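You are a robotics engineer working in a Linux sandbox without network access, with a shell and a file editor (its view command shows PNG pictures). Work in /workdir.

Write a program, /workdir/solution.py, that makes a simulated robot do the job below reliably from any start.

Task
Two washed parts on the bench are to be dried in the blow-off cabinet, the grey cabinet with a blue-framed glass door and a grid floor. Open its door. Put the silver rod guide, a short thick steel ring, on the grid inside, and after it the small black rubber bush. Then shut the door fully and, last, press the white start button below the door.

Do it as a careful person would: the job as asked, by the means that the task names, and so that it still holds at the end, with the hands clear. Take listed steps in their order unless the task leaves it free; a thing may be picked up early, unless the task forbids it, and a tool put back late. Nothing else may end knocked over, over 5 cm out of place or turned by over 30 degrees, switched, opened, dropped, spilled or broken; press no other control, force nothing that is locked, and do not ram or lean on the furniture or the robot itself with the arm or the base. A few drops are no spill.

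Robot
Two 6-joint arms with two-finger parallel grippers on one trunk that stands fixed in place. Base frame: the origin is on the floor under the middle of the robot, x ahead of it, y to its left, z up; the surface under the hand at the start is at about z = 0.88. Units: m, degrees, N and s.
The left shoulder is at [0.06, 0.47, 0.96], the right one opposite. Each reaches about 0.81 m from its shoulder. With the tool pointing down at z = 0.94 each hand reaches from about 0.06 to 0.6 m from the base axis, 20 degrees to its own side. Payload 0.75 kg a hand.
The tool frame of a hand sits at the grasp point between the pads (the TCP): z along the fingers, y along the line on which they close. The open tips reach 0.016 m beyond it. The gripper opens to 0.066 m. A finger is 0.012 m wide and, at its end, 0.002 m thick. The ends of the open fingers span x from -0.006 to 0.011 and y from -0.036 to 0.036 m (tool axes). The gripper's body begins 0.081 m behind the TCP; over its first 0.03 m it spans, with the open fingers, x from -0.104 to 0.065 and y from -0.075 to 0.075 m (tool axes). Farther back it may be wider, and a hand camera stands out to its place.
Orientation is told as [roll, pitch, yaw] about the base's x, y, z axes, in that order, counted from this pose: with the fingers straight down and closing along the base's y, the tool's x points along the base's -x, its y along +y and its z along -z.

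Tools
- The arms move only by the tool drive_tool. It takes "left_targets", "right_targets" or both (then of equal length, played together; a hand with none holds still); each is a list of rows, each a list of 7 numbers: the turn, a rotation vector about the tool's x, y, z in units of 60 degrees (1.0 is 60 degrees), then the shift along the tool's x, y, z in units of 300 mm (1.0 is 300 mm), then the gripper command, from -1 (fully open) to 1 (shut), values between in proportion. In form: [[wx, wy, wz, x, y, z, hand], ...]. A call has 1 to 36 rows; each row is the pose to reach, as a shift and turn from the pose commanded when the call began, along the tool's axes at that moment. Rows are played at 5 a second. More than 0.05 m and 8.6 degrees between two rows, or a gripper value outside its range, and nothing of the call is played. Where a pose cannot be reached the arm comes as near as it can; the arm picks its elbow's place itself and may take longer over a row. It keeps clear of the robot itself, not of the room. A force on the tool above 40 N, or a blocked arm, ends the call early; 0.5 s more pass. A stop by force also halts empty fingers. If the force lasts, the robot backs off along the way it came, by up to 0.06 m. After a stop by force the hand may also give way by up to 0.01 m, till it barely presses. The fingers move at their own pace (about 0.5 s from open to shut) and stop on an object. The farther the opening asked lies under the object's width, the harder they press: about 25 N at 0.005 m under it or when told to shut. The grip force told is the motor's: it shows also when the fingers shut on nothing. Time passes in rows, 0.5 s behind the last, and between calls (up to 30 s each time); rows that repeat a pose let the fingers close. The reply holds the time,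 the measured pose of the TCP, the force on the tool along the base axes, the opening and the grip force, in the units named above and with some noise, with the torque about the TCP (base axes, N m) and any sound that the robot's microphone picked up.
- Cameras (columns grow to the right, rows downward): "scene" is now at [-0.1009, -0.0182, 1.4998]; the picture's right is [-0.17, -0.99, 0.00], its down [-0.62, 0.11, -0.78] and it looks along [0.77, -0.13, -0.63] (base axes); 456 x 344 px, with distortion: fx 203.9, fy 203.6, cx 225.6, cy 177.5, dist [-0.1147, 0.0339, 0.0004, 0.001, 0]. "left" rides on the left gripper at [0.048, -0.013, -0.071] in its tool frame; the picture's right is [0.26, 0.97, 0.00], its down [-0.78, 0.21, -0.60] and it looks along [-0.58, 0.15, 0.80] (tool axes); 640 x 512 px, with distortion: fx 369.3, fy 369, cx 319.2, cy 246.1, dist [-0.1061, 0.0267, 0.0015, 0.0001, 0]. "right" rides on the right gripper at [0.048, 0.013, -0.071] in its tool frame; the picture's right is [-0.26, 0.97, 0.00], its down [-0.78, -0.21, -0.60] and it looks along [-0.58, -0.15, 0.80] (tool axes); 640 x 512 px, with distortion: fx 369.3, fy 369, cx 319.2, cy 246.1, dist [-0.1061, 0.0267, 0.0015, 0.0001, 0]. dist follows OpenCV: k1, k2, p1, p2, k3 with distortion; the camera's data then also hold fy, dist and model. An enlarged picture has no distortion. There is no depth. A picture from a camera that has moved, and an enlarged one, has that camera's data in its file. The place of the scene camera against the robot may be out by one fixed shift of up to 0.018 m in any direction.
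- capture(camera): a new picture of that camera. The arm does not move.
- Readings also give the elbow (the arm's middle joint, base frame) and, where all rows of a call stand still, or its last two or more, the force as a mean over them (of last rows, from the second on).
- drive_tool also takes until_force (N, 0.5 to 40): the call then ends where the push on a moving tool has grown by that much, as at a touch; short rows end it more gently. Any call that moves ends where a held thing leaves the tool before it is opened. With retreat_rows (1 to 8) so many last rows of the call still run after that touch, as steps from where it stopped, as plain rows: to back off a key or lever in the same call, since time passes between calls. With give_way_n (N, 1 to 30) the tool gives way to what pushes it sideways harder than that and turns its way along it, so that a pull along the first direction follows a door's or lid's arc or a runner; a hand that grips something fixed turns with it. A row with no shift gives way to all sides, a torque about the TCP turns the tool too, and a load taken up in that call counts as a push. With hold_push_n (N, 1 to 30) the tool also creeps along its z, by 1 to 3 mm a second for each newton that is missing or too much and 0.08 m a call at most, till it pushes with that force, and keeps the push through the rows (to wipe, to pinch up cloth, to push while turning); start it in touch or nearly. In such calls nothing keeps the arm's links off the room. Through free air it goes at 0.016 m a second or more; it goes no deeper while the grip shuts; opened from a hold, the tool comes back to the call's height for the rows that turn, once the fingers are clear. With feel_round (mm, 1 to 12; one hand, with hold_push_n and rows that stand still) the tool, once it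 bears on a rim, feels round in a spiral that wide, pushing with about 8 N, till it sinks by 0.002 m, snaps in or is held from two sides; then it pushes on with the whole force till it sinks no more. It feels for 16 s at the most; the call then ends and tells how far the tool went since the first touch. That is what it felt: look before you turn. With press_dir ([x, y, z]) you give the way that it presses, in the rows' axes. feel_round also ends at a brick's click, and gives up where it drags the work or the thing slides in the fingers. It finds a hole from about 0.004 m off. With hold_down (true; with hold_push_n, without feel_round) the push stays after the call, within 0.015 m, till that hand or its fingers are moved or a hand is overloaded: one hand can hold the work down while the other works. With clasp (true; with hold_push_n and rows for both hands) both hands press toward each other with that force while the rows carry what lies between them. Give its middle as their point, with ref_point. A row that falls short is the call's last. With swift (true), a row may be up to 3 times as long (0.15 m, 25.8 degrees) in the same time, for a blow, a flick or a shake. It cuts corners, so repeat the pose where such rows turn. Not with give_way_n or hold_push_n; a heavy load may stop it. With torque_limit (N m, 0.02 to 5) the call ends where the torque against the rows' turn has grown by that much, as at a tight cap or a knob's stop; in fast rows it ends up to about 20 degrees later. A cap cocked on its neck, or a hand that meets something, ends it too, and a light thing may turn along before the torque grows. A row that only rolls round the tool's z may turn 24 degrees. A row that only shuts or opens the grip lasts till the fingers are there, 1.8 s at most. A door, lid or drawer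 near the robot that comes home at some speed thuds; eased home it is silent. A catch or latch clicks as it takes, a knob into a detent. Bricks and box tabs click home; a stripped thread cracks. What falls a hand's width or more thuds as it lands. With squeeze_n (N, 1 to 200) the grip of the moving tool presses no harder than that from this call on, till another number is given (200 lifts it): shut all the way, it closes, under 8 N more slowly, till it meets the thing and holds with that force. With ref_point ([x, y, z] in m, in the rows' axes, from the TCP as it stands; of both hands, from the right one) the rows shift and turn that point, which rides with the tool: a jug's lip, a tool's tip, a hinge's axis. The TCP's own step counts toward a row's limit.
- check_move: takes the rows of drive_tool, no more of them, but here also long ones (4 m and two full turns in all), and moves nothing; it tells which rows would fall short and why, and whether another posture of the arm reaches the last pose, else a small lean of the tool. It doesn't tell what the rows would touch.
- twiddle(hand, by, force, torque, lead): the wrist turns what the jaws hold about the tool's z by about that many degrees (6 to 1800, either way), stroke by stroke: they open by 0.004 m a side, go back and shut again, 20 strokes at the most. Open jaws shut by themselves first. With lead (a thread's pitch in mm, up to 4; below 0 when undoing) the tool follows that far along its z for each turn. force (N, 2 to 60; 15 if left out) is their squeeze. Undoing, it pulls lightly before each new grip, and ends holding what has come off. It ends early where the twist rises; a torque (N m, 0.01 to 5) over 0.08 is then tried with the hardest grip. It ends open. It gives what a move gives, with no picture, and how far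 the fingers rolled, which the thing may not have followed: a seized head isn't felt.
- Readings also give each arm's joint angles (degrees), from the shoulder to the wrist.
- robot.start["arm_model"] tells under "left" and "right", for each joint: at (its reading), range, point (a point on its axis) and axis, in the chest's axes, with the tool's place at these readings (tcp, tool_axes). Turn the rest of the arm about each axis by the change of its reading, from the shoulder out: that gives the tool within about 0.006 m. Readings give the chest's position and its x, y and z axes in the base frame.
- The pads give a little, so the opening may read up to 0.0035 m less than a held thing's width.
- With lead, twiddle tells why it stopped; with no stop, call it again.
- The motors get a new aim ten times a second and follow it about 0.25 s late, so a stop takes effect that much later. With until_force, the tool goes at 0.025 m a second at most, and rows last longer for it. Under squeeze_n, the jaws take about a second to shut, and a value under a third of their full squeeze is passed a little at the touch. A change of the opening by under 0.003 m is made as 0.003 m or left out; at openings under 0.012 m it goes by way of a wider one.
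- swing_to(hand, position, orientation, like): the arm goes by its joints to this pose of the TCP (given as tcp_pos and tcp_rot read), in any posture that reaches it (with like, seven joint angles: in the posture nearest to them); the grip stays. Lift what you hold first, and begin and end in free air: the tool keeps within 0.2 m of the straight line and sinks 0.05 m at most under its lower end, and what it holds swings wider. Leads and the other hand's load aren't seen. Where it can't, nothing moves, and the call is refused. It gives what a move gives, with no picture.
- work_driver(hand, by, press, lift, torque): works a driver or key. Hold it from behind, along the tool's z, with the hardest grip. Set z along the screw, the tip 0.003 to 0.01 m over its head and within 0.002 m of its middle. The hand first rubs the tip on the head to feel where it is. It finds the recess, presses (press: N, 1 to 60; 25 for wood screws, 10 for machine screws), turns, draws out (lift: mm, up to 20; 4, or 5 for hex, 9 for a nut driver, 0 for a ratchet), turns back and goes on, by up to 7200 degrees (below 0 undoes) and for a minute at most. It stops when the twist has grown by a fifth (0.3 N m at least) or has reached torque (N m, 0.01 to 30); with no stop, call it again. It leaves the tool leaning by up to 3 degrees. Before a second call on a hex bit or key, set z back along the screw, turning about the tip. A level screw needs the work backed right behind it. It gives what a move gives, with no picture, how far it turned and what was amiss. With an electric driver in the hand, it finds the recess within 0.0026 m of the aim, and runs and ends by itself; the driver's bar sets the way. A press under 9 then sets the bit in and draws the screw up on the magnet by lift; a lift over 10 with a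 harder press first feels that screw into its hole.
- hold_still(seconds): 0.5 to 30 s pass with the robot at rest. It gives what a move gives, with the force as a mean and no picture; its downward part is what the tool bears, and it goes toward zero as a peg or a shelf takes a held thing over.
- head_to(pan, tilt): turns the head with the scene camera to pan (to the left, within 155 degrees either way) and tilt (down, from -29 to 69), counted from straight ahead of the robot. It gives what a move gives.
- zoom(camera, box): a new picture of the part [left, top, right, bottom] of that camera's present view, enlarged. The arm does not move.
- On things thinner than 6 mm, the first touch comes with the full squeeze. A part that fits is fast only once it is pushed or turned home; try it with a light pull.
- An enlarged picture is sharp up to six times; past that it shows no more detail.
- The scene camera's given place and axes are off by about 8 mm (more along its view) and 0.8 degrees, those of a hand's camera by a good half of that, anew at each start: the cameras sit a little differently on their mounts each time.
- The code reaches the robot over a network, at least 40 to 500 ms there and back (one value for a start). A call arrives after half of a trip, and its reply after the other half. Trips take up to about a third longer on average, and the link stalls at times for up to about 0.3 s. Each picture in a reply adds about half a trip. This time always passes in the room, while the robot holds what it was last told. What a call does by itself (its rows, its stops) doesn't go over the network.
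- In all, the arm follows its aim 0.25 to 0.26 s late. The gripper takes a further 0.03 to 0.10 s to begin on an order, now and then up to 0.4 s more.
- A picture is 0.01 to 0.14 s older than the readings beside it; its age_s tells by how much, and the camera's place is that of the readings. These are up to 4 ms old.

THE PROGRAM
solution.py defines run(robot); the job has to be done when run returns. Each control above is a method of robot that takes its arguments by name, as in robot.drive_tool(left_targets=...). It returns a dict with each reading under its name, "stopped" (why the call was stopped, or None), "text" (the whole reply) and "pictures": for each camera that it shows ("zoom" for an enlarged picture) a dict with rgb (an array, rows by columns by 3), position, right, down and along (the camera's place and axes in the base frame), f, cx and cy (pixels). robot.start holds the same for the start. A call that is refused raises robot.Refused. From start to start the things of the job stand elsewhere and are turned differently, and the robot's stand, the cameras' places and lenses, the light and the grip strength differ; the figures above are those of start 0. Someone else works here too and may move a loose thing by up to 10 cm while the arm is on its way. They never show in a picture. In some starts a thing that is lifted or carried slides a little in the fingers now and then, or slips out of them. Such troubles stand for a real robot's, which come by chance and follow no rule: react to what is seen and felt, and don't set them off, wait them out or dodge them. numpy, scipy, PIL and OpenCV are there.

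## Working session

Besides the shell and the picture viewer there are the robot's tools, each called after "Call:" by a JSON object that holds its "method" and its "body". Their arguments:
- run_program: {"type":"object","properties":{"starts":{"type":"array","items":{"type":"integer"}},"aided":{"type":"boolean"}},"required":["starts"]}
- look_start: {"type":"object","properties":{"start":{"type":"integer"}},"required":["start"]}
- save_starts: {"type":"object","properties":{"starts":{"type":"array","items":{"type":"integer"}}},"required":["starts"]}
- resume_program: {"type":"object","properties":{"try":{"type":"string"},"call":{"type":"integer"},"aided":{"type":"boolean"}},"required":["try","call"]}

Start 0 reads:
time_s: 0.0
left_tcp_pos: [0.3006, 0.4705, 1.1586]
left_tcp_rot: [0.0, 0.3, -0.1]
left_wrist_force: [0.2, -0.8, 0.6]
left_moment: [-0.06, 0.07, -0.02]
left_opening: 0.066
left_gripper_force: 0.0
left_joint angles: [-0.1, -19.3, 0.0, 90.7, 0.0, 108.9, -0.2]
left_elbow: [0.0169, 0.47, 1.2632]
right_tcp_pos: [0.3005, -0.4697, 1.1584]
right_tcp_rot: [0.0, 0.3, 0.1]
right_wrist_force: [0.0, 0.4, -0.2]
right_moment: [0.01, 0.01, -0.03]
right_opening: 0.066
right_gripper_force: 0.0
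right_joint angles: [0.0, -19.3, 0.0, 90.8, 0.0, 108.9, -0.1]
right_elbow: [0.0171, -0.4701, 1.2631]
chest position: [0.0, 0.0001, 0.9599]
chest axes: [[1.0, 0.0, 0.0], [0.0, 1.0, 0.0], [0.0, 0.0, 1.0]]
head pan, tilt: [-9.8, 39.1]
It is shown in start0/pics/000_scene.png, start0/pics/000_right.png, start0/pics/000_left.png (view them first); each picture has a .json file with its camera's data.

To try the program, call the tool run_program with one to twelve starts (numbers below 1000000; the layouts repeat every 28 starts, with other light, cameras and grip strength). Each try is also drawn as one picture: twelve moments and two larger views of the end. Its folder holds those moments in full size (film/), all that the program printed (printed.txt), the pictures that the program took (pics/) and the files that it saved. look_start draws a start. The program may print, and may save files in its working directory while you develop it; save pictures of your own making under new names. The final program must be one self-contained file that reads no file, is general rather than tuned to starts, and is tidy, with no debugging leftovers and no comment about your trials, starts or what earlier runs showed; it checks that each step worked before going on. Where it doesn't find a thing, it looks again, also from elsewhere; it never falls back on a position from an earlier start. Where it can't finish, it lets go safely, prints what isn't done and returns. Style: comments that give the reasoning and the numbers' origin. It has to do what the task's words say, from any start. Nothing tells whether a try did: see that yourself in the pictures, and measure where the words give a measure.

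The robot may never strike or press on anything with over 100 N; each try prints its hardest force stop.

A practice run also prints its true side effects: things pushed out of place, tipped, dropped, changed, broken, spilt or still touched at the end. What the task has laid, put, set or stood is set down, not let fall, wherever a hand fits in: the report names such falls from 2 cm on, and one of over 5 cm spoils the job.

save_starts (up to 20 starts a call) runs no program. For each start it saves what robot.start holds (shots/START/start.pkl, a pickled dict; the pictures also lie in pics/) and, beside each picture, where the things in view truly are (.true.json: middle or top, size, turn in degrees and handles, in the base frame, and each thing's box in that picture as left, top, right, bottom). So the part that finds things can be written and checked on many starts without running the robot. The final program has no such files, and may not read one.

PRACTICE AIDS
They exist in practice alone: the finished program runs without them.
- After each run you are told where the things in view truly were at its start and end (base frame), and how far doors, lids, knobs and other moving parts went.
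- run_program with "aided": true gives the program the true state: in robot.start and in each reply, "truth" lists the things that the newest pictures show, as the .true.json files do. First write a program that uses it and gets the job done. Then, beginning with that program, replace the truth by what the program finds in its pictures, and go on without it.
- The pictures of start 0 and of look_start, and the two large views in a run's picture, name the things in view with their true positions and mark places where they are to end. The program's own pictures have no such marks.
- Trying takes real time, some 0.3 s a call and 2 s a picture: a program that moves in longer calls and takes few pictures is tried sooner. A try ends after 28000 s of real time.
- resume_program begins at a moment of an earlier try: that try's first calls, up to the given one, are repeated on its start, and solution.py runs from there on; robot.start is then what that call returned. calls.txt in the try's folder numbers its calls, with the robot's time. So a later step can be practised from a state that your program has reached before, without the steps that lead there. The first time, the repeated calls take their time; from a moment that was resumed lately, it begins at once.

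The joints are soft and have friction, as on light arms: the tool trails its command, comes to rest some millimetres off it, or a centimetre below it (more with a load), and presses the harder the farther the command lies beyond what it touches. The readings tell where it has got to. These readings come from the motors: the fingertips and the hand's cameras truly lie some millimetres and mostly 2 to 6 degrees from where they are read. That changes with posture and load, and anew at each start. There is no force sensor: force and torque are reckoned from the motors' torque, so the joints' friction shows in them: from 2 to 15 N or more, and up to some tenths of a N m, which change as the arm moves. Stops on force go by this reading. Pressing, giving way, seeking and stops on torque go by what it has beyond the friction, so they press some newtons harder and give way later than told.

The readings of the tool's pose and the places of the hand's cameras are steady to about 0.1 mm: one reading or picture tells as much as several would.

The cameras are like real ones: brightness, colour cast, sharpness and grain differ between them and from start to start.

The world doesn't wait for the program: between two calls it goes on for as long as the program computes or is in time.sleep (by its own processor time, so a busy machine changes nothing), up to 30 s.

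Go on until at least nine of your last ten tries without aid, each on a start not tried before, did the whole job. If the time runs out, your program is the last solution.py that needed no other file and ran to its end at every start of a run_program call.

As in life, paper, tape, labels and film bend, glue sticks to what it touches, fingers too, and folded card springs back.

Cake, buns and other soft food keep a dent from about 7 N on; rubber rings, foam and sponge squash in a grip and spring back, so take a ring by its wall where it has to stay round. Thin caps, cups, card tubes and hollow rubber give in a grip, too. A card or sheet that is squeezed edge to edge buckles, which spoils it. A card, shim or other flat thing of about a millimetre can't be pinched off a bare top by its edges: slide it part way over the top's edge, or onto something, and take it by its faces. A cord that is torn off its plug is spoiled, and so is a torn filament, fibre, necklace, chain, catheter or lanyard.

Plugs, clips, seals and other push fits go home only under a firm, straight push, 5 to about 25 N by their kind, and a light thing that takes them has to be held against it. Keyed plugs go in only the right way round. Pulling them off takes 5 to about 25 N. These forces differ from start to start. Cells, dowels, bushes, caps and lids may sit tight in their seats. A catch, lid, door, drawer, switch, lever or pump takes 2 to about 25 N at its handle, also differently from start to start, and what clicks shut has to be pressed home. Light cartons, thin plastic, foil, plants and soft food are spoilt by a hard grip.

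```bash
cd /workdir; ls -laR . | head -50; cat start0/pics/*.json; nproc; python3 -V
```

```text
.:
total 16
drwxr-xr-x  4 agent agent 4096 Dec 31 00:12 .
drwxr-xr-x 22 root  root  4096 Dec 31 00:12 ..
drwxr-xr-x  2 agent agent 4096 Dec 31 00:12 pics
drwxr-xr-x  3 agent agent 4096 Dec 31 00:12 start0

./pics:
total 8
drwxr-xr-x 2 agent agent 4096 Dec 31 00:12 .
drwxr-xr-x 4 agent agent 4096 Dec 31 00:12 ..

./start0:
total 12
drwxr-xr-x 3 agent agent 4096 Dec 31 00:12 .
drwxr-xr-x 4 agent agent 4096 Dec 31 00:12 ..
drwxr-xr-x 2 agent agent 4096 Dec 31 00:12 pics

./start0/pics:
total 1104
drwxr-xr-x 2 agent agent   4096 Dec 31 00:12 .
drwxr-xr-x 3 agent agent   4096 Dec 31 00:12 ..
-rw-r--r-- 1 agent agent    274 Jan  1  1970 000_left.json
-rw-r--r-- 1 agent agent 418632 Jan  1  1970 000_left.png
-rw-r--r-- 1 agent agent    278 Jan  1  1970 000_right.json
-rw-r--r-- 1 agent agent 460561 Jan  1  1970 000_right.png
-rw-r--r-- 1 agent agent    278 Jan  1  1970 000_scene.json
-rw-r--r-- 1 agent agent 223619 Jan  1  1970 000_scene.png
{"position": [0.2521, 0.4579, 1.2299], "right": [-0.2547, 0.967, 0.0014], "down": [0.7796, 0.2045, 0.592], "along": [0.5722, 0.1519, -0.8059], "f": 369.3, "cx": 319.2, "cy": 246.1, "fy": 369.0, "dist": [-0.1061, 0.0267, 0.0015, 0.0001, 0], "model": "radial", "age_s": 0.044}{"position": [0.2524, -0.4566, 1.2298], "right": [0.2542, 0.9671, -0.0009], "down": [0.7802, -0.2045, 0.5912], "along": [0.5715, -0.1511, -0.8066], "f": 369.3, "cx": 319.2, "cy": 246.1, "fy": 369.0, "dist": [-0.1061, 0.0267, 0.0015, 0.0001, 0], "model": "radial", "age_s": 0.02}{"position": [-0.1009, -0.0182, 1.4998], "right": [-0.1695, -0.9855, 0.0], "down": [-0.6212, 0.1068, -0.7763], "along": [0.7651, -0.1316, -0.6303], "f": 203.9, "cx": 225.6, "cy": 177.5, "fy": 203.6, "dist":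 [-0.1147, 0.0339, 0.0004, 0.001, 0], "model": "radial", "age_s": 0.025}2
Python 3.13.15
```

View /workdir/start0/pics/000_scene.png

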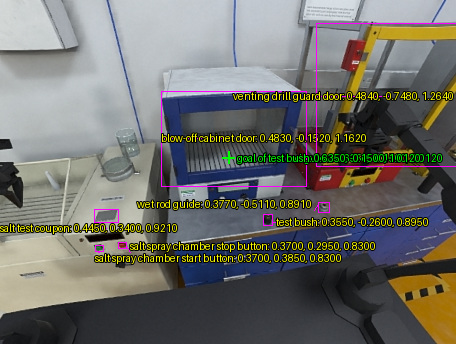

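View /workdir/start0/pics/000_right.png

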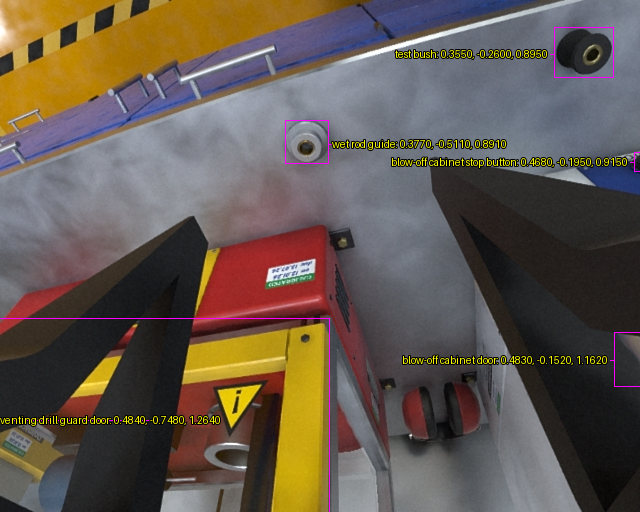

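View /workdir/start0/pics/000_left.png

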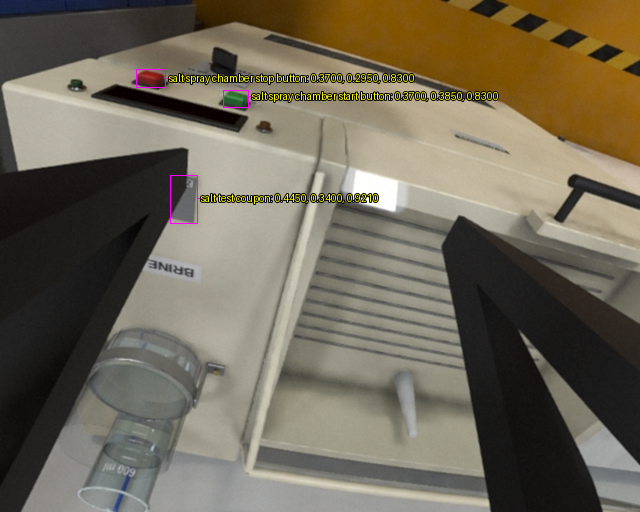

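Call:
{"method": "save_starts", "body": {"starts": [0,1,2,3,4,5,6,7,8,9,10,11,12,13]}}

```text
shots/0: start.pkl, pics/000_scene.true.json, pics/000_right.true.json, pics/000_left.true.json
shots/1: start.pkl, pics/000_scene.true.json, pics/000_right.true.json, pics/000_left.true.json
shots/2: start.pkl, pics/000_scene.true.json, pics/000_right.true.json, pics/000_left.true.json
shots/3: start.pkl, pics/000_scene.true.json, pics/000_right.true.json, pics/000_left.true.json
shots/4: start.pkl, pics/000_scene.true.json, pics/000_right.true.json, pics/000_left.true.json
shots/5: start.pkl, pics/000_scene.true.json, pics/000_right.true.json, pics/000_left.true.json
shots/6: start.pkl, pics/000_scene.true.json, pics/000_right.true.json, pics/000_left.true.json
shots/7: start.pkl, pics/000_scene.true.json, pics/000_right.true.json, pics/000_left.true.json
shots/8: start.pkl, pics/000_scene.true.json, pics/000_right.true.json, pics/000_left.true.json
shots/9: start.pkl, pics/000_scene.true.json, pics/000_right.true.json, pics/000_left.true.json
shots/10: start.pkl, pics/000_scene.true.json, pics/000_right.true.json, pics/000_left.true.json
shots/11: start.pkl, pics/000_scene.true.json, pics/000_right.true.json, pics/000_left.true.json
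shots/12: start.pkl, pics/000_scene.true.json, pics/000_right.true.json, pics/000_left.true.json
shots/13: start.pkl, pics/000_scene.true.json, pics/000_right.true.json, pics/000_left.true.json
```

```bash
cd /workdir; ls -R shots/0; for f in shots/0/pics/*.true.json; do echo $f; cat $f; echo; done; python3 -c "
import pickle
d=pickle.load(open('shots/0/start.pkl','rb'))
for k,v in d.items():
    if k=='pictures':
        for c,p in v.items(): print(c,{a:(b if a!='rgb' else b.shape) for a,b in p.items()})
    else: print(k,repr(v))
"
```

```text
shots/0:
pics
start.pkl

shots/0/pics:
000_left.json
000_left.png
000_left.true.json
000_right.json
000_right.png
000_right.true.json
000_scene.json
000_scene.png
000_scene.true.json
shots/0/pics/000_left.true.json
{"time_s": 0.0, "things": [{"name": "blow-off cabinet door", "centre": [0.483, -0.152, 1.162], "handles": [[0.437, -0.338, 1.162]], "moves": "turns", "axis": [0.0, 0.0, -1.0], "pivot": [0.475, 0.058, 1.004], "now": 0.0, "shut_open": [0.0, 110.0]}, {"name": "wet rod guide", "centre": [0.377, -0.511, 0.891], "size": [0.041, 0.041, 0.022], "yaw": -43.0, "tilt": 0, "foot_top_z": [0.88, 0.902]}, {"name": "blow-off cabinet grid", "top": [0.635, -0.15, 1.012], "size": [0.34, 0.24], "yaw": -90.0}, {"name": "test bush", "centre": [0.355, -0.26, 0.895], "size": [0.032, 0.032, 0.03], "yaw": 140.0, "tilt": 0, "foot_top_z": [0.88, 0.91]}, {"name": "salt test coupon", "centre": [0.445, 0.34, 0.921], "size": [0.075, 0.05, 0.002], "yaw": -90.0, "tilt": 0, "foot_top_z": [0.92, 0.922], "box": [170, 175, 197, 223]}, {"name": "salt spray chamber start button", "centre": [0.37, 0.385, 0.83], "handles": [[0.364, 0.385, 0.83]], "moves": "slides", "axis": [1.0, 0.0, 0.0], "now": -0.0, "shut_open": [0.0, 0.004], "box": [223, 90, 248, 107]},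 {"name": "venting drill guard door", "centre": [0.484, -0.748, 1.264], "handles": [[0.437, -0.535, 1.264]], "moves": "turns", "axis": [0.0, 0.0, 1.0], "pivot": [0.475, -0.978, 1.028], "now": 0.0, "shut_open": [0.0, 110.0]}, {"name": "salt spray chamber stop button", "centre": [0.37, 0.295, 0.83], "handles": [[0.364, 0.295, 0.83]], "moves": "slides", "axis": [1.0, 0.0, 0.0], "now": -0.0, "shut_open": [0.0, 0.004], "box": [136, 69, 165, 87]}, {"name": "blow-off cabinet stop button", "centre": [0.468, -0.195, 0.915], "handles": [[0.462, -0.195, 0.915]], "moves": "slides", "axis": [1.0, 0.0, 0.0], "now": -0.0, "shut_open": [0.0, 0.004]}]}
shots/0/pics/000_right.true.json
{"time_s": 0.0, "things": [{"name": "blow-off cabinet door", "centre": [0.483, -0.152, 1.162], "handles": [[0.437, -0.338, 1.162]], "moves": "turns", "axis": [0.0, 0.0, -1.0], "pivot": [0.475, 0.058, 1.004], "now": 0.0, "shut_open": [0.0, 110.0], "box": [614, 332, 661, 386]}, {"name": "wet rod guide", "centre": [0.377, -0.511, 0.891], "size": [0.041, 0.041, 0.022], "yaw": -43.0, "tilt": 0, "foot_top_z": [0.88, 0.902], "box": [285, 120, 328, 163]}, {"name": "blow-off cabinet grid", "top": [0.635, -0.15, 1.012], "size": [0.34, 0.24], "yaw": -90.0}, {"name": "test bush", "centre": [0.355, -0.26, 0.895], "size": [0.032, 0.032, 0.03], "yaw": 140.0, "tilt": 0, "foot_top_z": [0.88, 0.91], "box": [554, 27, 613, 77]}, {"name": "salt test coupon", "centre": [0.445, 0.34, 0.921], "size": [0.075, 0.05, 0.002], "yaw": -90.0, "tilt": 0, "foot_top_z": [0.92, 0.922]}, {"name": "salt spray chamber start button", "centre": [0.37, 0.385, 0.83], "handles": [[0.364, 0.385, 0.83]], "moves": "slides", "axis": [1.0, 0.0, 0.0], "now": -0.0, "shut_open": [0.0, 0.004]}, {"name": "venting drill guard door", "centre": [0.484, -0.748, 1.264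], "handles": [[0.437, -0.535, 1.264]], "moves": "turns", "axis": [0.0, 0.0, 1.0], "pivot": [0.475, -0.978, 1.028], "now": 0.0, "shut_open": [0.0, 110.0], "box": [-22, 318, 329, 527]}, {"name": "salt spray chamber stop button", "centre": [0.37, 0.295, 0.83], "handles": [[0.364, 0.295, 0.83]], "moves": "slides", "axis": [1.0, 0.0, 0.0], "now": -0.0, "shut_open": [0.0, 0.004]}, {"name": "blow-off cabinet stop button", "centre": [0.468, -0.195, 0.915], "handles": [[0.462, -0.195, 0.915]], "moves": "slides", "axis": [1.0, 0.0, 0.0], "now": -0.0, "shut_open": [0.0, 0.004], "box": [634, 152, 660, 171]}]}
shots/0/pics/000_scene.true.json
{"time_s": 0.0, "things": [{"name": "blow-off cabinet door", "centre": [0.483, -0.152, 1.162], "handles": [[0.437, -0.338, 1.162]], "moves": "turns", "axis": [0.0, 0.0, -1.0], "pivot": [0.475, 0.058, 1.004], "now": 0.0, "shut_open": [0.0, 110.0], "box": [161, 91, 306, 186]}, {"name": "wet rod guide", "centre": [0.377, -0.511, 0.891], "size": [0.041, 0.041, 0.022], "yaw": -43.0, "tilt": 0, "foot_top_z": [0.88, 0.902], "box": [318, 202, 329, 212]}, {"name": "blow-off cabinet grid", "top": [0.635, -0.15, 1.012], "size": [0.34, 0.24], "yaw": -90.0}, {"name": "test bush", "centre": [0.355, -0.26, 0.895], "size": [0.032, 0.032, 0.03], "yaw": 140.0, "tilt": 0, "foot_top_z": [0.88, 0.91], "box": [263, 214, 272, 225]}, {"name": "salt test coupon", "centre": [0.445, 0.34, 0.921], "size": [0.075, 0.05, 0.002], "yaw": -90.0, "tilt": 0, "foot_top_z": [0.92, 0.922], "box": [94, 209, 118, 222]}, {"name": "salt spray chamber start button", "centre": [0.37, 0.385, 0.83], "handles": [[0.364, 0.385, 0.83]], "moves": "slides", "axis": [1.0, 0.0, 0.0], "now": -0.0, "shut_open": [0.0, 0.004], "box": [95, 245, 103, 251]}, {"name": "venting drill guard door", "centre":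 [0.484, -0.748, 1.264], "handles": [[0.437, -0.535, 1.264]], "moves": "turns", "axis": [0.0, 0.0, 1.0], "pivot": [0.475, -0.978, 1.028], "now": 0.0, "shut_open": [0.0, 110.0], "box": [316, 23, 465, 166]}, {"name": "salt spray chamber stop button", "centre": [0.37, 0.295, 0.83], "handles": [[0.364, 0.295, 0.83]], "moves": "slides", "axis": [1.0, 0.0, 0.0], "now": -0.0, "shut_open": [0.0, 0.004], "box": [118, 242, 126, 248]}, {"name": "blow-off cabinet stop button", "centre": [0.468, -0.195, 0.915], "handles": [[0.462, -0.195, 0.915]], "moves": "slides", "axis": [1.0, 0.0, 0.0], "now": -0.0, "shut_open": [0.0, 0.004]}]}
stopped None
text 'time_s: 0.0\nleft_tcp_pos: [0.3006, 0.4705, 1.1586]\nleft_tcp_rot: [0.0, 0.3, -0.1]\nleft_wrist_force: [0.2, -0.8, 0.6]\nleft_moment: [-0.06, 0.07, -0.02]\nleft_opening: 0.066\nleft_gripper_force: 0.0\nleft_joint angles: [-0.1, -19.3, 0.0, 90.7, 0.0, 108.9, -0.2]\nleft_elbow: [0.0169, 0.47, 1.2632]\nright_tcp_pos: [0.3005, -0.4697, 1.1584]\nright_tcp_rot: [0.0, 0.3, 0.1]\nright_wrist_force: [0.0, 0.4, -0.2]\nright_moment: [0.01, 0.01, -0.03]\nright_opening: 0.066\nright_gripper_force: 0.0\nright_joint angles: [0.0, -19.3, 0.0, 90.8, 0.0, 108.9, -0.1]\nright_elbow: [0.0171, -0.4701, 1.2631]\nchest position: [0.0, 0.0001, 0.9599]\nchest axes: [[1.0, 0.0, 0.0], [0.0, 1.0, 0.0], [0.0, 0.0, 1.0]]\nhead pan, tilt: [-9.8, 39.1]'
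time_s 0.0
left_tcp_pos [0.3006, 0.4705, 1.1586]
left_tcp_rot [0.0, 0.3, -0.1]
left_wrist_force [0.2, -0.8, 0.6]
left_moment [-0.06, 0.07, -0.02]
left_opening 0.066
left_gripper_force 0.0
left_joint angles [-0.1, -19.3, 0.0, 90.7, 0.0, 108.9, -0.2]
left_elbow [0.0169, 0.47, 1.2632]
right_tcp_pos [0.3005, -0.4697, 1.1584]
right_tcp_rot [0.0, 0.3, 0.1]
right_wrist_force [0.0, 0.4, -0.2]
right_moment [0.01, 0.01, -0.03]
right_opening 0.066
right_gripper_force 0.0
right_joint angles [0.0, -19.3, 0.0, 90.8, 0.0, 108.9, -0.1]
right_elbow [0.0171, -0.4701, 1.2631]
chest position [0.0, 0.0001, 0.9599]
chest axes [[1.0, 0.0, 0.0], [0.0, 1.0, 0.0], [0.0, 0.0, 1.0]]
head pan, tilt [-9.8, 39.1]
scene {'position': array([-0.1009, -0.0182,  1.4998]), 'right': array([-0.1695, -0.9855,  0.    ]), 'down': array([-0.6212,  0.1068, -0.7763]), 'along': array([ 0.7651, -0.1316, -0.6303]), 'f': 203.9, 'cx': 225.6, 'cy': 177.5, 'fy': 203.6, 'dist': array([-0.1147,  0.0339,  0.0004,  0.001 ,  0.    ]), 'model': 'radial', 'age_s': 0.025, 'rgb': (344, 456, 3)}
right {'position': array([ 0.2524, -0.4566,  1.2298]), 'right': array([ 2.542e-01,  9.671e-01, -9.000e-04]), 'down': array([ 0.7802, -0.2045,  0.5912]), 'along': array([ 0.5715, -0.1511, -0.8066]), 'f': 369.3, 'cx': 319.2, 'cy': 246.1, 'fy': 369.0, 'dist': array([-1.061e-01,  2.670e-02,  1.500e-03,  1.000e-04,  0.000e+00]), 'model': 'radial', 'age_s': 0.02, 'rgb': (512, 640, 3)}
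left {'position': array([0.2521, 0.4579, 1.2299]), 'right': array([-0.2547,  0.967 ,  0.0014]), 'down': array([0.7796, 0.2045, 0.592 ]), 'along': array([ 0.5722,  0.1519, -0.8059]), 'f': 369.3, 'cx': 319.2, 'cy': 246.1, 'fy': 369.0, 'dist': array([-1.061e-01,  2.670e-02,  1.500e-03,  1.000e-04,  0.000e+00]), 'model': 'radial', 'age_s': 0.044, 'rgb': (512, 640, 3)}
arm_model {'left': {'at': [-0.13, -19.26, 0.0, 90.74, 0.04, 108.86, -0.23], 'range': [[-175.0, 175.0], [-104.0, 70.0], [0.0, 0.0], [2.0, 178.0], [-175.0, 175.0], [-105.0, 126.0], [-175.0, 175.0]], 'point': [[0.06, 0.47, -0.048], [0.06, 0.47, 0.0], [0.06, 0.47, 0.0], [0.0173, 0.4699, 0.3029], [0.2069, 0.4703, 0.3664], [0.3017, 0.4705, 0.3981], [0.3011, 0.4705, 0.2934]], 'axis': [[0.0, 0.0, -1.0], [-0.0022, 1.0, 0.0], [0.0, 0.0, 0.0], [-0.0022, 1.0, 0.0], [-0.9482, -0.0021, -0.3176], [-0.002, 1.0, -0.0006], [0.0059, 0.0006, 1.0]], 'slides': [False, False, False, False, False, False, False], 'tcp': [0.3006, 0.4704, 0.1984], 'tool_axes': [[-1.0, 0.0012, 0.0051], [0.0012, 1.0, -0.0007], [-0.0051, -0.0006, -1.0]]}, 'right': {'at': [0.02, -19.25, 0.0, 90.75, 0.04, 108.89, -0.12], 'range': [[-175.0, 175.0], [-104.0, 70.0], [0.0, 0.0], [2.0, 178.0], [-175.0, 175.0], [-105.0, 126.0], [-175.0, 175.0]], 'point': [[0.06, -0.47, -0.0481], [0.06, -0.47, 0.0], [0.06, -0.47, 0.0], [0.0173, -0.47, 0.3029], [0.207, -0.47, 0.3663], [0.3018, -0.4699, 0.3981], [0.3011, -0.4699, 0.2933]], 'axis': [[0.0, 0.0, 1.0], [-0.0003, 1.0, 0.0], [0.0, 0.0, 0.0], [-0.0003, 1.0, 0.0], [0.9483, 0.0003, 0.3174], [-0.0005, 1.0, 0.0006], [-0.0067, 0.0006, -1.0]], 'slides': [False, False, False, False, False, False, False], 'tcp': [0.3005, -0.4698, 0.1983], 'tool_axes': [[-1.0, -0.0018, 0.0059], [-0.0018, 1.0, 0.0006], [-0.0059, 0.0006, -1.0]]}}
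```

Call:
{"method": "save_starts", "body": {"starts": [14,15,16,17,18,19,20,21,22,23,24,25,26,27]}}

```text
shots/14: start.pkl, pics/000_scene.true.json, pics/000_right.true.json, pics/000_left.true.json
shots/15: start.pkl, pics/000_scene.true.json, pics/000_right.true.json, pics/000_left.true.json
shots/16: start.pkl, pics/000_scene.true.json, pics/000_right.true.json, pics/000_left.true.json
shots/17: start.pkl, pics/000_scene.true.json, pics/000_right.true.json, pics/000_left.true.json
shots/18: start.pkl, pics/000_scene.true.json, pics/000_right.true.json, pics/000_left.true.json
shots/19: start.pkl, pics/000_scene.true.json, pics/000_right.true.json, pics/000_left.true.json
shots/20: start.pkl, pics/000_scene.true.json, pics/000_right.true.json, pics/000_left.true.json
shots/21: start.pkl, pics/000_scene.true.json, pics/000_right.true.json, pics/000_left.true.json
shots/22: start.pkl, pics/000_scene.true.json, pics/000_right.true.json, pics/000_left.true.json
shots/23: start.pkl, pics/000_scene.true.json, pics/000_right.true.json, pics/000_left.true.json
shots/24: start.pkl, pics/000_scene.true.json, pics/000_right.true.json, pics/000_left.true.json
shots/25: start.pkl, pics/000_scene.true.json, pics/000_right.true.json, pics/000_left.true.json
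shots/26: start.pkl, pics/000_scene.true.json, pics/000_right.true.json, pics/000_left.true.json
shots/27: start.pkl, pics/000_scene.true.json, pics/000_right.true.json, pics/000_left.true.json
```

```bash
cd /workdir; cat > lst.py <<'E'
import json,pickle,sys,glob,numpy as np
for s in range(28):
    d=pickle.load(open(f'shots/{s}/start.pkl','rb'))
    T={}
    for c in ('scene','left','right'):
        for t in json.load(open(f'shots/{s}/pics/000_{c}.true.json'))['things']: T.setdefault(t['name'],t)
    D=T.get('blow-off cabinet door'); G=T.get('blow-off cabinet grid'); R=T.get('wet rod guide'); B=T.get('test bush')
    print(s,'door',D['centre'],'h',D['handles'][0],'piv',D['pivot'],D['axis'],D['now'],D['shut_open'],'grid',G['top'],G['size'],G['yaw'])
    print('    rod',R and (R['centre'],R['size']),'bush',B and (B['centre'],B['size']),[ (k[17:],T[k]['handles'][0],T[k]['axis']) for k in T if k.startswith('blow-off cabinet st')], d['head pan, tilt'],d['left_tcp_pos'],d['right_tcp_pos'])
E
python3 lst.py
```

```text
0 door [0.483, -0.152, 1.162] h [0.437, -0.338, 1.162] piv [0.475, 0.058, 1.004] [0.0, 0.0, -1.0] 0.0 [0.0, 110.0] grid [0.635, -0.15, 1.012] [0.34, 0.24] -90.0
    rod ([0.377, -0.511, 0.891], [0.041, 0.041, 0.022]) bush ([0.355, -0.26, 0.895], [0.032, 0.032, 0.03]) [('stop button', [0.462, -0.195, 0.915], [1.0, 0.0, 0.0])] [-9.8, 39.1] [0.3006, 0.4705, 1.1586] [0.3005, -0.4697, 1.1584]
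1 door [0.483, -0.052, 1.162] h [0.437, -0.238, 1.162] piv [0.475, 0.158, 1.004] [0.0, 0.0, -1.0] 0.0 [0.0, 110.0] grid [0.635, -0.05, 1.012] [0.34, 0.24] -90.0
    rod ([0.437, -0.415, 0.891], [0.041, 0.041, 0.022]) bush ([0.484, -0.305, 0.895], [0.032, 0.032, 0.03]) [] [-2.3, 42.8] [0.3003, 0.4697, 1.1583] [0.3007, -0.4703, 1.1585]
2 door [0.483, -0.052, 1.162] h [0.437, -0.238, 1.162] piv [0.475, 0.158, 1.004] [0.0, 0.0, -1.0] 0.0 [0.0, 110.0] grid [0.635, -0.05, 1.012] [0.34, 0.24] -90.0
    rod ([0.424, -0.469, 0.891], [0.041, 0.041, 0.022]) bush ([0.383, -0.118, 0.895], [0.032, 0.032, 0.03]) [('start button', [0.462, -0.005, 0.915], [1.0, 0.0, 0.0])] [1.3, 30.0] [0.3005, 0.4705, 1.1581] [0.3005, -0.4697, 1.1583]
3 door [0.433, -0.002, 1.162] h [0.387, -0.188, 1.162] piv [0.425, 0.208, 1.004] [0.0, 0.0, -1.0] 0.0 [0.0, 110.0] grid [0.585, 0.0, 1.012] [0.34, 0.24] -90.0
    rod ([0.362, -0.399, 0.891], [0.041, 0.041, 0.022]) bush ([0.318, -0.263, 0.895], [0.032, 0.032, 0.03]) [('start button', [0.412, 0.045, 0.915], [1.0, 0.0, 0.0])] [-5.1, 44.3] [0.3001, 0.4705, 1.1578] [0.3004, -0.4708, 1.1582]
4 door [0.483, -0.152, 1.162] h [0.437, -0.338, 1.162] piv [0.475, 0.058, 1.004] [0.0, 0.0, -1.0] 0.0 [0.0, 110.0] grid [0.635, -0.15, 1.012] [0.34, 0.24] -90.0
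    rod ([0.412, -0.403, 0.891], [0.041, 0.041, 0.022]) bush ([0.435, -0.228, 0.895], [0.032, 0.032, 0.03]) [] [-1.3, 42.8] [0.3004, 0.4699, 1.1582] [0.3005, -0.4701, 1.1584]
5 door [0.483, -0.052, 1.162] h [0.437, -0.238, 1.162] piv [0.475, 0.158, 1.004] [0.0, 0.0, -1.0] 0.0 [0.0, 110.0] grid [0.635, -0.05, 1.012] [0.34, 0.24] -90.0
    rod ([0.452, -0.293, 0.891], [0.041, 0.041, 0.022]) bush ([0.419, -0.197, 0.895], [0.032, 0.032, 0.03]) [('start button', [0.462, -0.005, 0.915], [1.0, 0.0, 0.0])] [7.3, 37.3] [0.3004, 0.4701, 1.1575] [0.3007, -0.4697, 1.1582]Traceback (most recent call last):
  File "/workdir/lst.py", line 8, in <module>
    print(s,'door',D['centre'],'h',D['handles'][0],'piv',D['pivot'],D['axis'],D['now'],D['shut_open'],'grid',G['top'],G['size'],G['yaw'])
                                                                                                             ~^^^^^^^
TypeError: 'NoneType' object is not subscriptable
```

```bash
cd /workdir; sed -i "s/'grid',G\['top'\],G\['size'\],G\['yaw'\]/'grid',G and (G['top'],G['size'],G['yaw'])/" lst.py; python3 lst.py | tail -44; python3 - <<'E'
from PIL import Image
for k in range(2):
    W=Image.new('RGB',(456*4,344*4))
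    for i in range(16):
        s=k*16+i
        if s<28: W.paste(Image.open(f'shots/{s}/pics/000_scene.png'),((i%4)*456,(i//4)*344))
    W.save(f'pics/m{k}.png')
E
```

```text
6 door [0.433, -0.102, 1.162] h [0.387, -0.288, 1.162] piv [0.425, 0.108, 1.004] [0.0, 0.0, -1.0] 0.0 [0.0, 110.0] grid None
    rod ([0.323, -0.377, 0.891], [0.041, 0.041, 0.022]) bush ([0.293, -0.309, 0.895], [0.032, 0.032, 0.03]) [('start button', [0.412, -0.055, 0.915], [1.0, 0.0, 0.0]), ('stop button', [0.412, -0.145, 0.915], [1.0, 0.0, 0.0])] [-0.7, 40.5] [0.3004, 0.4697, 1.1578] [0.2929, -0.4113, 1.1581]
7 door [0.483, -0.102, 1.162] h [0.437, -0.288, 1.162] piv [0.475, 0.108, 1.004] [0.0, 0.0, -1.0] 0.0 [0.0, 110.0] grid ([0.635, -0.1, 1.012], [0.34, 0.24], -90.0)
    rod ([0.45, -0.305, 0.891], [0.041, 0.041, 0.022]) bush ([0.337, -0.309, 0.895], [0.032, 0.032, 0.03]) [('start button', [0.462, -0.055, 0.915], [1.0, 0.0, 0.0]), ('stop button', [0.462, -0.145, 0.915], [1.0, 0.0, 0.0])] [4.3, 38.3] [0.3002, 0.4705, 1.1578] [0.3005, -0.4701, 1.1582]
8 door [0.483, -0.102, 1.162] h [0.437, -0.288, 1.162] piv [0.475, 0.108, 1.004] [0.0, 0.0, -1.0] 0.0 [0.0, 110.0] grid ([0.635, -0.1, 1.012], [0.34, 0.24], -90.0)
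    rod ([0.435, -0.425, 0.891], [0.041, 0.041, 0.022]) bush ([0.394, -0.268, 0.895], [0.032, 0.032, 0.03]) [('start button', [0.462, -0.055, 0.915], [1.0, 0.0, 0.0]), ('stop button', [0.462, -0.145, 0.915], [1.0, 0.0, 0.0])] [-6.0, 42.8] [0.3007, 0.4699, 1.1582] [0.3004, -0.4708, 1.1584]
9 door [0.483, -0.052, 1.162] h [0.437, -0.238, 1.162] piv [0.475, 0.158, 1.004] [0.0, 0.0, -1.0] 0.0 [0.0, 110.0] grid ([0.635, -0.05, 1.012], [0.34, 0.24], -90.0)
    rod ([0.378, -0.268, 0.891], [0.041, 0.041, 0.022]) bush ([0.418, -0.054, 0.895], [0.032, 0.032, 0.03]) [('start button', [0.462, -0.005, 0.915], [1.0, 0.0, 0.0])] [0.1, 40.0] [0.3003, 0.4706, 1.1581] [0.3006, -0.4698, 1.1587]
10 door [0.483, -0.052, 1.162] h [0.437, -0.238, 1.162] piv [0.475, 0.158, 1.004] [0.0, 0.0, -1.0] 0.0 [0.0, 110.0] grid ([0.635, -0.05, 1.012], [0.34, 0.24], -90.0)
    rod ([0.452, -0.391, 0.891], [0.041, 0.041, 0.022]) bush ([0.352, -0.306, 0.895], [0.032, 0.032, 0.03]) [('start button', [0.462, -0.005, 0.915], [1.0, 0.0, 0.0])] [1.6, 39.0] [0.3004, 0.4699, 1.1576] [0.3005, -0.4699, 1.1581]
11 door [0.483, -0.152, 1.162] h [0.437, -0.338, 1.162] piv [0.475, 0.058, 1.004] [0.0, 0.0, -1.0] 0.0 [0.0, 110.0] grid ([0.635, -0.15, 1.012], [0.34, 0.24], -90.0)
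    rod ([0.336, -0.463, 0.891], [0.041, 0.041, 0.022]) bush ([0.351, -0.374, 0.895], [0.032, 0.032, 0.03]) [('start button', [0.462, -0.105, 0.915], [1.0, 0.0, 0.0]), ('stop button', [0.462, -0.195, 0.915], [1.0, 0.0, 0.0])] [-10.5, 35.7] [0.3007, 0.4703, 1.1579] [0.3005, -0.4702, 1.1581]
12 door [0.433, -0.102, 1.162] h [0.387, -0.288, 1.162] piv [0.425, 0.108, 1.004] [0.0, 0.0, -1.0] 0.0 [0.0, 110.0] grid ([0.585, -0.1, 1.012], [0.34, 0.24], -90.0)
    rod ([0.321, -0.39, 0.891], [0.041, 0.041, 0.022]) bush ([0.3, -0.178, 0.895], [0.032, 0.032, 0.03]) [('start button', [0.412, -0.055, 0.915], [1.0, 0.0, 0.0]), ('stop button', [0.412, -0.145, 0.915], [1.0, 0.0, 0.0])] [-3.3, 45.2] [0.3001, 0.47, 1.1579] [0.2931, -0.4109, 1.1585]
13 door [0.483, -0.052, 1.162] h [0.437, -0.238, 1.162] piv [0.475, 0.158, 1.004] [0.0, 0.0, -1.0] 0.0 [0.0, 110.0] grid ([0.635, -0.05, 1.012], [0.34, 0.24], -90.0)
    rod ([0.455, -0.303, 0.891], [0.041, 0.041, 0.022]) bush ([0.333, -0.248, 0.895], [0.032, 0.032, 0.03]) [('start button', [0.462, -0.005, 0.915], [1.0, 0.0, 0.0])] [1.8, 39.9] [0.3007, 0.4703, 1.1581] [0.3002, -0.4701, 1.1578]
14 door [0.483, -0.052, 1.162] h [0.437, -0.238, 1.162] piv [0.475, 0.158, 1.004] [0.0, 0.0, -1.0] 0.0 [0.0, 110.0] grid ([0.635, -0.05, 1.012], [0.34, 0.24], -90.0)
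    rod ([0.398, -0.192, 0.891], [0.041, 0.041, 0.022]) bush ([0.363, -0.075, 0.895], [0.032, 0.032, 0.03]) [('start button', [0.462, -0.005, 0.915], [1.0, 0.0, 0.0])] [5.2, 31.7] [0.3006, 0.4703, 1.1575] [0.3005, -0.4706, 1.158]
15 door [0.433, -0.102, 1.162] h [0.387, -0.288, 1.162] piv [0.425, 0.108, 1.004] [0.0, 0.0, -1.0] 0.0 [0.0, 110.0] grid ([0.585, -0.1, 1.012], [0.34, 0.24], -90.0)
    rod ([0.367, -0.3, 0.891], [0.041, 0.041, 0.022]) bush ([0.284, -0.274, 0.895], [0.032, 0.032, 0.03]) [('start button', [0.412, -0.055, 0.915], [1.0, 0.0, 0.0]), ('stop button', [0.412, -0.145, 0.915], [1.0, 0.0, 0.0])] [0.5, 40.5] [0.3005, 0.4698, 1.1579] [0.293, -0.4111, 1.1582]
16 door [0.433, -0.002, 1.162] h [0.387, -0.188, 1.162] piv [0.425, 0.208, 1.004] [0.0, 0.0, -1.0] 0.0 [0.0, 110.0] grid ([0.585, 0.0, 1.012], [0.34, 0.24], -90.0)
    rod ([0.398, -0.42, 0.891], [0.041, 0.041, 0.022]) bush ([0.361, -0.198, 0.895], [0.032, 0.032, 0.03]) [('start button', [0.412, 0.045, 0.915], [1.0, 0.0, 0.0])] [-3.7, 37.4] [0.3005, 0.47, 1.158] [0.3007, -0.4706, 1.1582]
17 door [0.433, -0.052, 1.162] h [0.387, -0.238, 1.162] piv [0.425, 0.158, 1.004] [0.0, 0.0, -1.0] 0.0 [0.0, 110.0] grid ([0.585, -0.05, 1.012], [0.34, 0.24], -90.0)
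    rod ([0.398, -0.319, 0.891], [0.041, 0.041, 0.022]) bush ([0.319, -0.126, 0.895], [0.032, 0.032, 0.03]) [('start button', [0.412, -0.005, 0.915], [1.0, 0.0, 0.0])] [3.1, 37.2] [0.3002, 0.4705, 1.1584] [0.3002, -0.4695, 1.1581]
18 door [0.433, -0.102, 1.162] h [0.387, -0.288, 1.162] piv [0.425, 0.108, 1.004] [0.0, 0.0, -1.0] 0.0 [0.0, 110.0] grid ([0.585, -0.1, 1.012], [0.34, 0.24], -90.0)
    rod ([0.387, -0.351, 0.891], [0.041, 0.041, 0.022]) bush ([0.305, -0.172, 0.895], [0.032, 0.032, 0.03]) [('start button', [0.412, -0.055, 0.915], [1.0, 0.0, 0.0]), ('stop button', [0.412, -0.145, 0.915], [1.0, 0.0, 0.0])] [1.2, 38.3] [0.3004, 0.4701, 1.1577] [0.2929, -0.4106, 1.1582]
19 door [0.483, -0.152, 1.162] h [0.437, -0.338, 1.162] piv [0.475, 0.058, 1.004] [0.0, 0.0, -1.0] 0.0 [0.0, 110.0] grid None
    rod ([0.391, -0.409, 0.891], [0.041, 0.041, 0.022]) bush ([0.337, -0.362, 0.895], [0.032, 0.032, 0.03]) [('stop button', [0.462, -0.195, 0.915], [1.0, 0.0, 0.0])] [-6.1, 38.7] [0.3005, 0.4702, 1.1579] [0.3005, -0.4699, 1.1581]
20 door [0.483, -0.152, 1.162] h [0.437, -0.338, 1.162] piv [0.475, 0.058, 1.004] [0.0, 0.0, -1.0] 0.0 [0.0, 110.0] grid ([0.635, -0.15, 1.012], [0.34, 0.24], -90.0)
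    rod ([0.355, -0.327, 0.891], [0.041, 0.041, 0.022]) bush ([0.407, -0.219, 0.895], [0.032, 0.032, 0.03]) [('start button', [0.462, -0.105, 0.915], [1.0, 0.0, 0.0]), ('stop button', [0.462, -0.195, 0.915], [1.0, 0.0, 0.0])] [-10.0, 37.6] [0.3002, 0.4703, 1.1581] [0.3004, -0.4702, 1.1585]
21 door [0.483, -0.152, 1.162] h [0.437, -0.338, 1.162] piv [0.475, 0.058, 1.004] [0.0, 0.0, -1.0] 0.0 [0.0, 110.0] grid ([0.635, -0.15, 1.012], [0.34, 0.24], -90.0)
    rod ([0.453, -0.452, 0.891], [0.041, 0.041, 0.022]) bush ([0.436, -0.294, 0.895], [0.032, 0.032, 0.03]) [('start button', [0.462, -0.105, 0.915], [1.0, 0.0, 0.0]), ('stop button', [0.462, -0.195, 0.915], [1.0, 0.0, 0.0])] [-7.4, 42.1] [0.3005, 0.4699, 1.1574] [0.3004, -0.4697, 1.1586]
22 door [0.483, -0.052, 1.162] h [0.437, -0.238, 1.162] piv [0.475, 0.158, 1.004] [0.0, 0.0, -1.0] 0.0 [0.0, 110.0] grid ([0.635, -0.05, 1.012], [0.34, 0.24], -90.0)
    rod ([0.416, -0.361, 0.891], [0.041, 0.041, 0.022]) bush ([0.353, -0.249, 0.895], [0.032, 0.032, 0.03]) [('start button', [0.462, -0.005, 0.915], [1.0, 0.0, 0.0])] [6.1, 38.5] [0.3006, 0.4699, 1.1578] [0.3006, -0.4696, 1.1582]
23 door [0.483, -0.052, 1.162] h [0.437, -0.238, 1.162] piv [0.475, 0.158, 1.004] [0.0, 0.0, -1.0] 0.0 [0.0, 110.0] grid ([0.635, -0.05, 1.012], [0.34, 0.24], -90.0)
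    rod ([0.462, -0.326, 0.891], [0.041, 0.041, 0.022]) bush ([0.39, -0.242, 0.895], [0.032, 0.032, 0.03]) [('start button', [0.462, -0.005, 0.915], [1.0, 0.0, 0.0])] [6.0, 35.1] [0.3005, 0.4705, 1.1578] [0.3005, -0.4702, 1.1581]
24 door [0.433, -0.052, 1.162] h [0.387, -0.238, 1.162] piv [0.425, 0.158, 1.004] [0.0, 0.0, -1.0] 0.0 [0.0, 110.0] grid ([0.585, -0.05, 1.012], [0.34, 0.24], -90.0)
    rod ([0.344, -0.413, 0.891], [0.041, 0.041, 0.022]) bush ([0.366, -0.228, 0.895], [0.032, 0.032, 0.03]) [('start button', [0.412, -0.005, 0.915], [1.0, 0.0, 0.0])] [3.7, 36.0] [0.3004, 0.4698, 1.1582] [0.3001, -0.4698, 1.1581]
25 door [0.433, -0.052, 1.162] h [0.387, -0.238, 1.162] piv [0.425, 0.158, 1.004] [0.0, 0.0, -1.0] 0.0 [0.0, 110.0] grid ([0.585, -0.05, 1.012], [0.34, 0.24], -90.0)
    rod ([0.293, -0.375, 0.891], [0.041, 0.041, 0.022]) bush ([0.29, -0.186, 0.895], [0.032, 0.032, 0.03]) [('start button', [0.412, -0.005, 0.915], [1.0, 0.0, 0.0])] [3.6, 42.7] [0.3006, 0.4702, 1.1579] [0.3007, -0.4703, 1.1582]
26 door [0.483, -0.152, 1.162] h [0.437, -0.338, 1.162] piv [0.475, 0.058, 1.004] [0.0, 0.0, -1.0] 0.0 [0.0, 110.0] grid ([0.635, -0.15, 1.012], [0.34, 0.24], -90.0)
    rod ([0.358, -0.504, 0.891], [0.041, 0.041, 0.022]) bush ([0.346, -0.261, 0.895], [0.032, 0.032, 0.03]) [('start button', [0.462, -0.105, 0.915], [1.0, 0.0, 0.0]), ('stop button', [0.462, -0.195, 0.915], [1.0, 0.0, 0.0])] [-5.8, 35.1] [0.3004, 0.4699, 1.1577] [0.3003, -0.4702, 1.1582]
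27 door [0.483, -0.052, 1.162] h [0.437, -0.238, 1.162] piv [0.475, 0.158, 1.004] [0.0, 0.0, -1.0] 0.0 [0.0, 110.0] grid ([0.635, -0.05, 1.012], [0.34, 0.24], -90.0)
    rod ([0.443, -0.358, 0.891], [0.041, 0.041, 0.022]) bush ([0.446, -0.265, 0.895], [0.032, 0.032, 0.03]) [('start button', [0.462, -0.005, 0.915], [1.0, 0.0, 0.0])] [3.8, 38.8] [0.3003, 0.4705, 1.1584] [0.3003, -0.4702, 1.1586]
```

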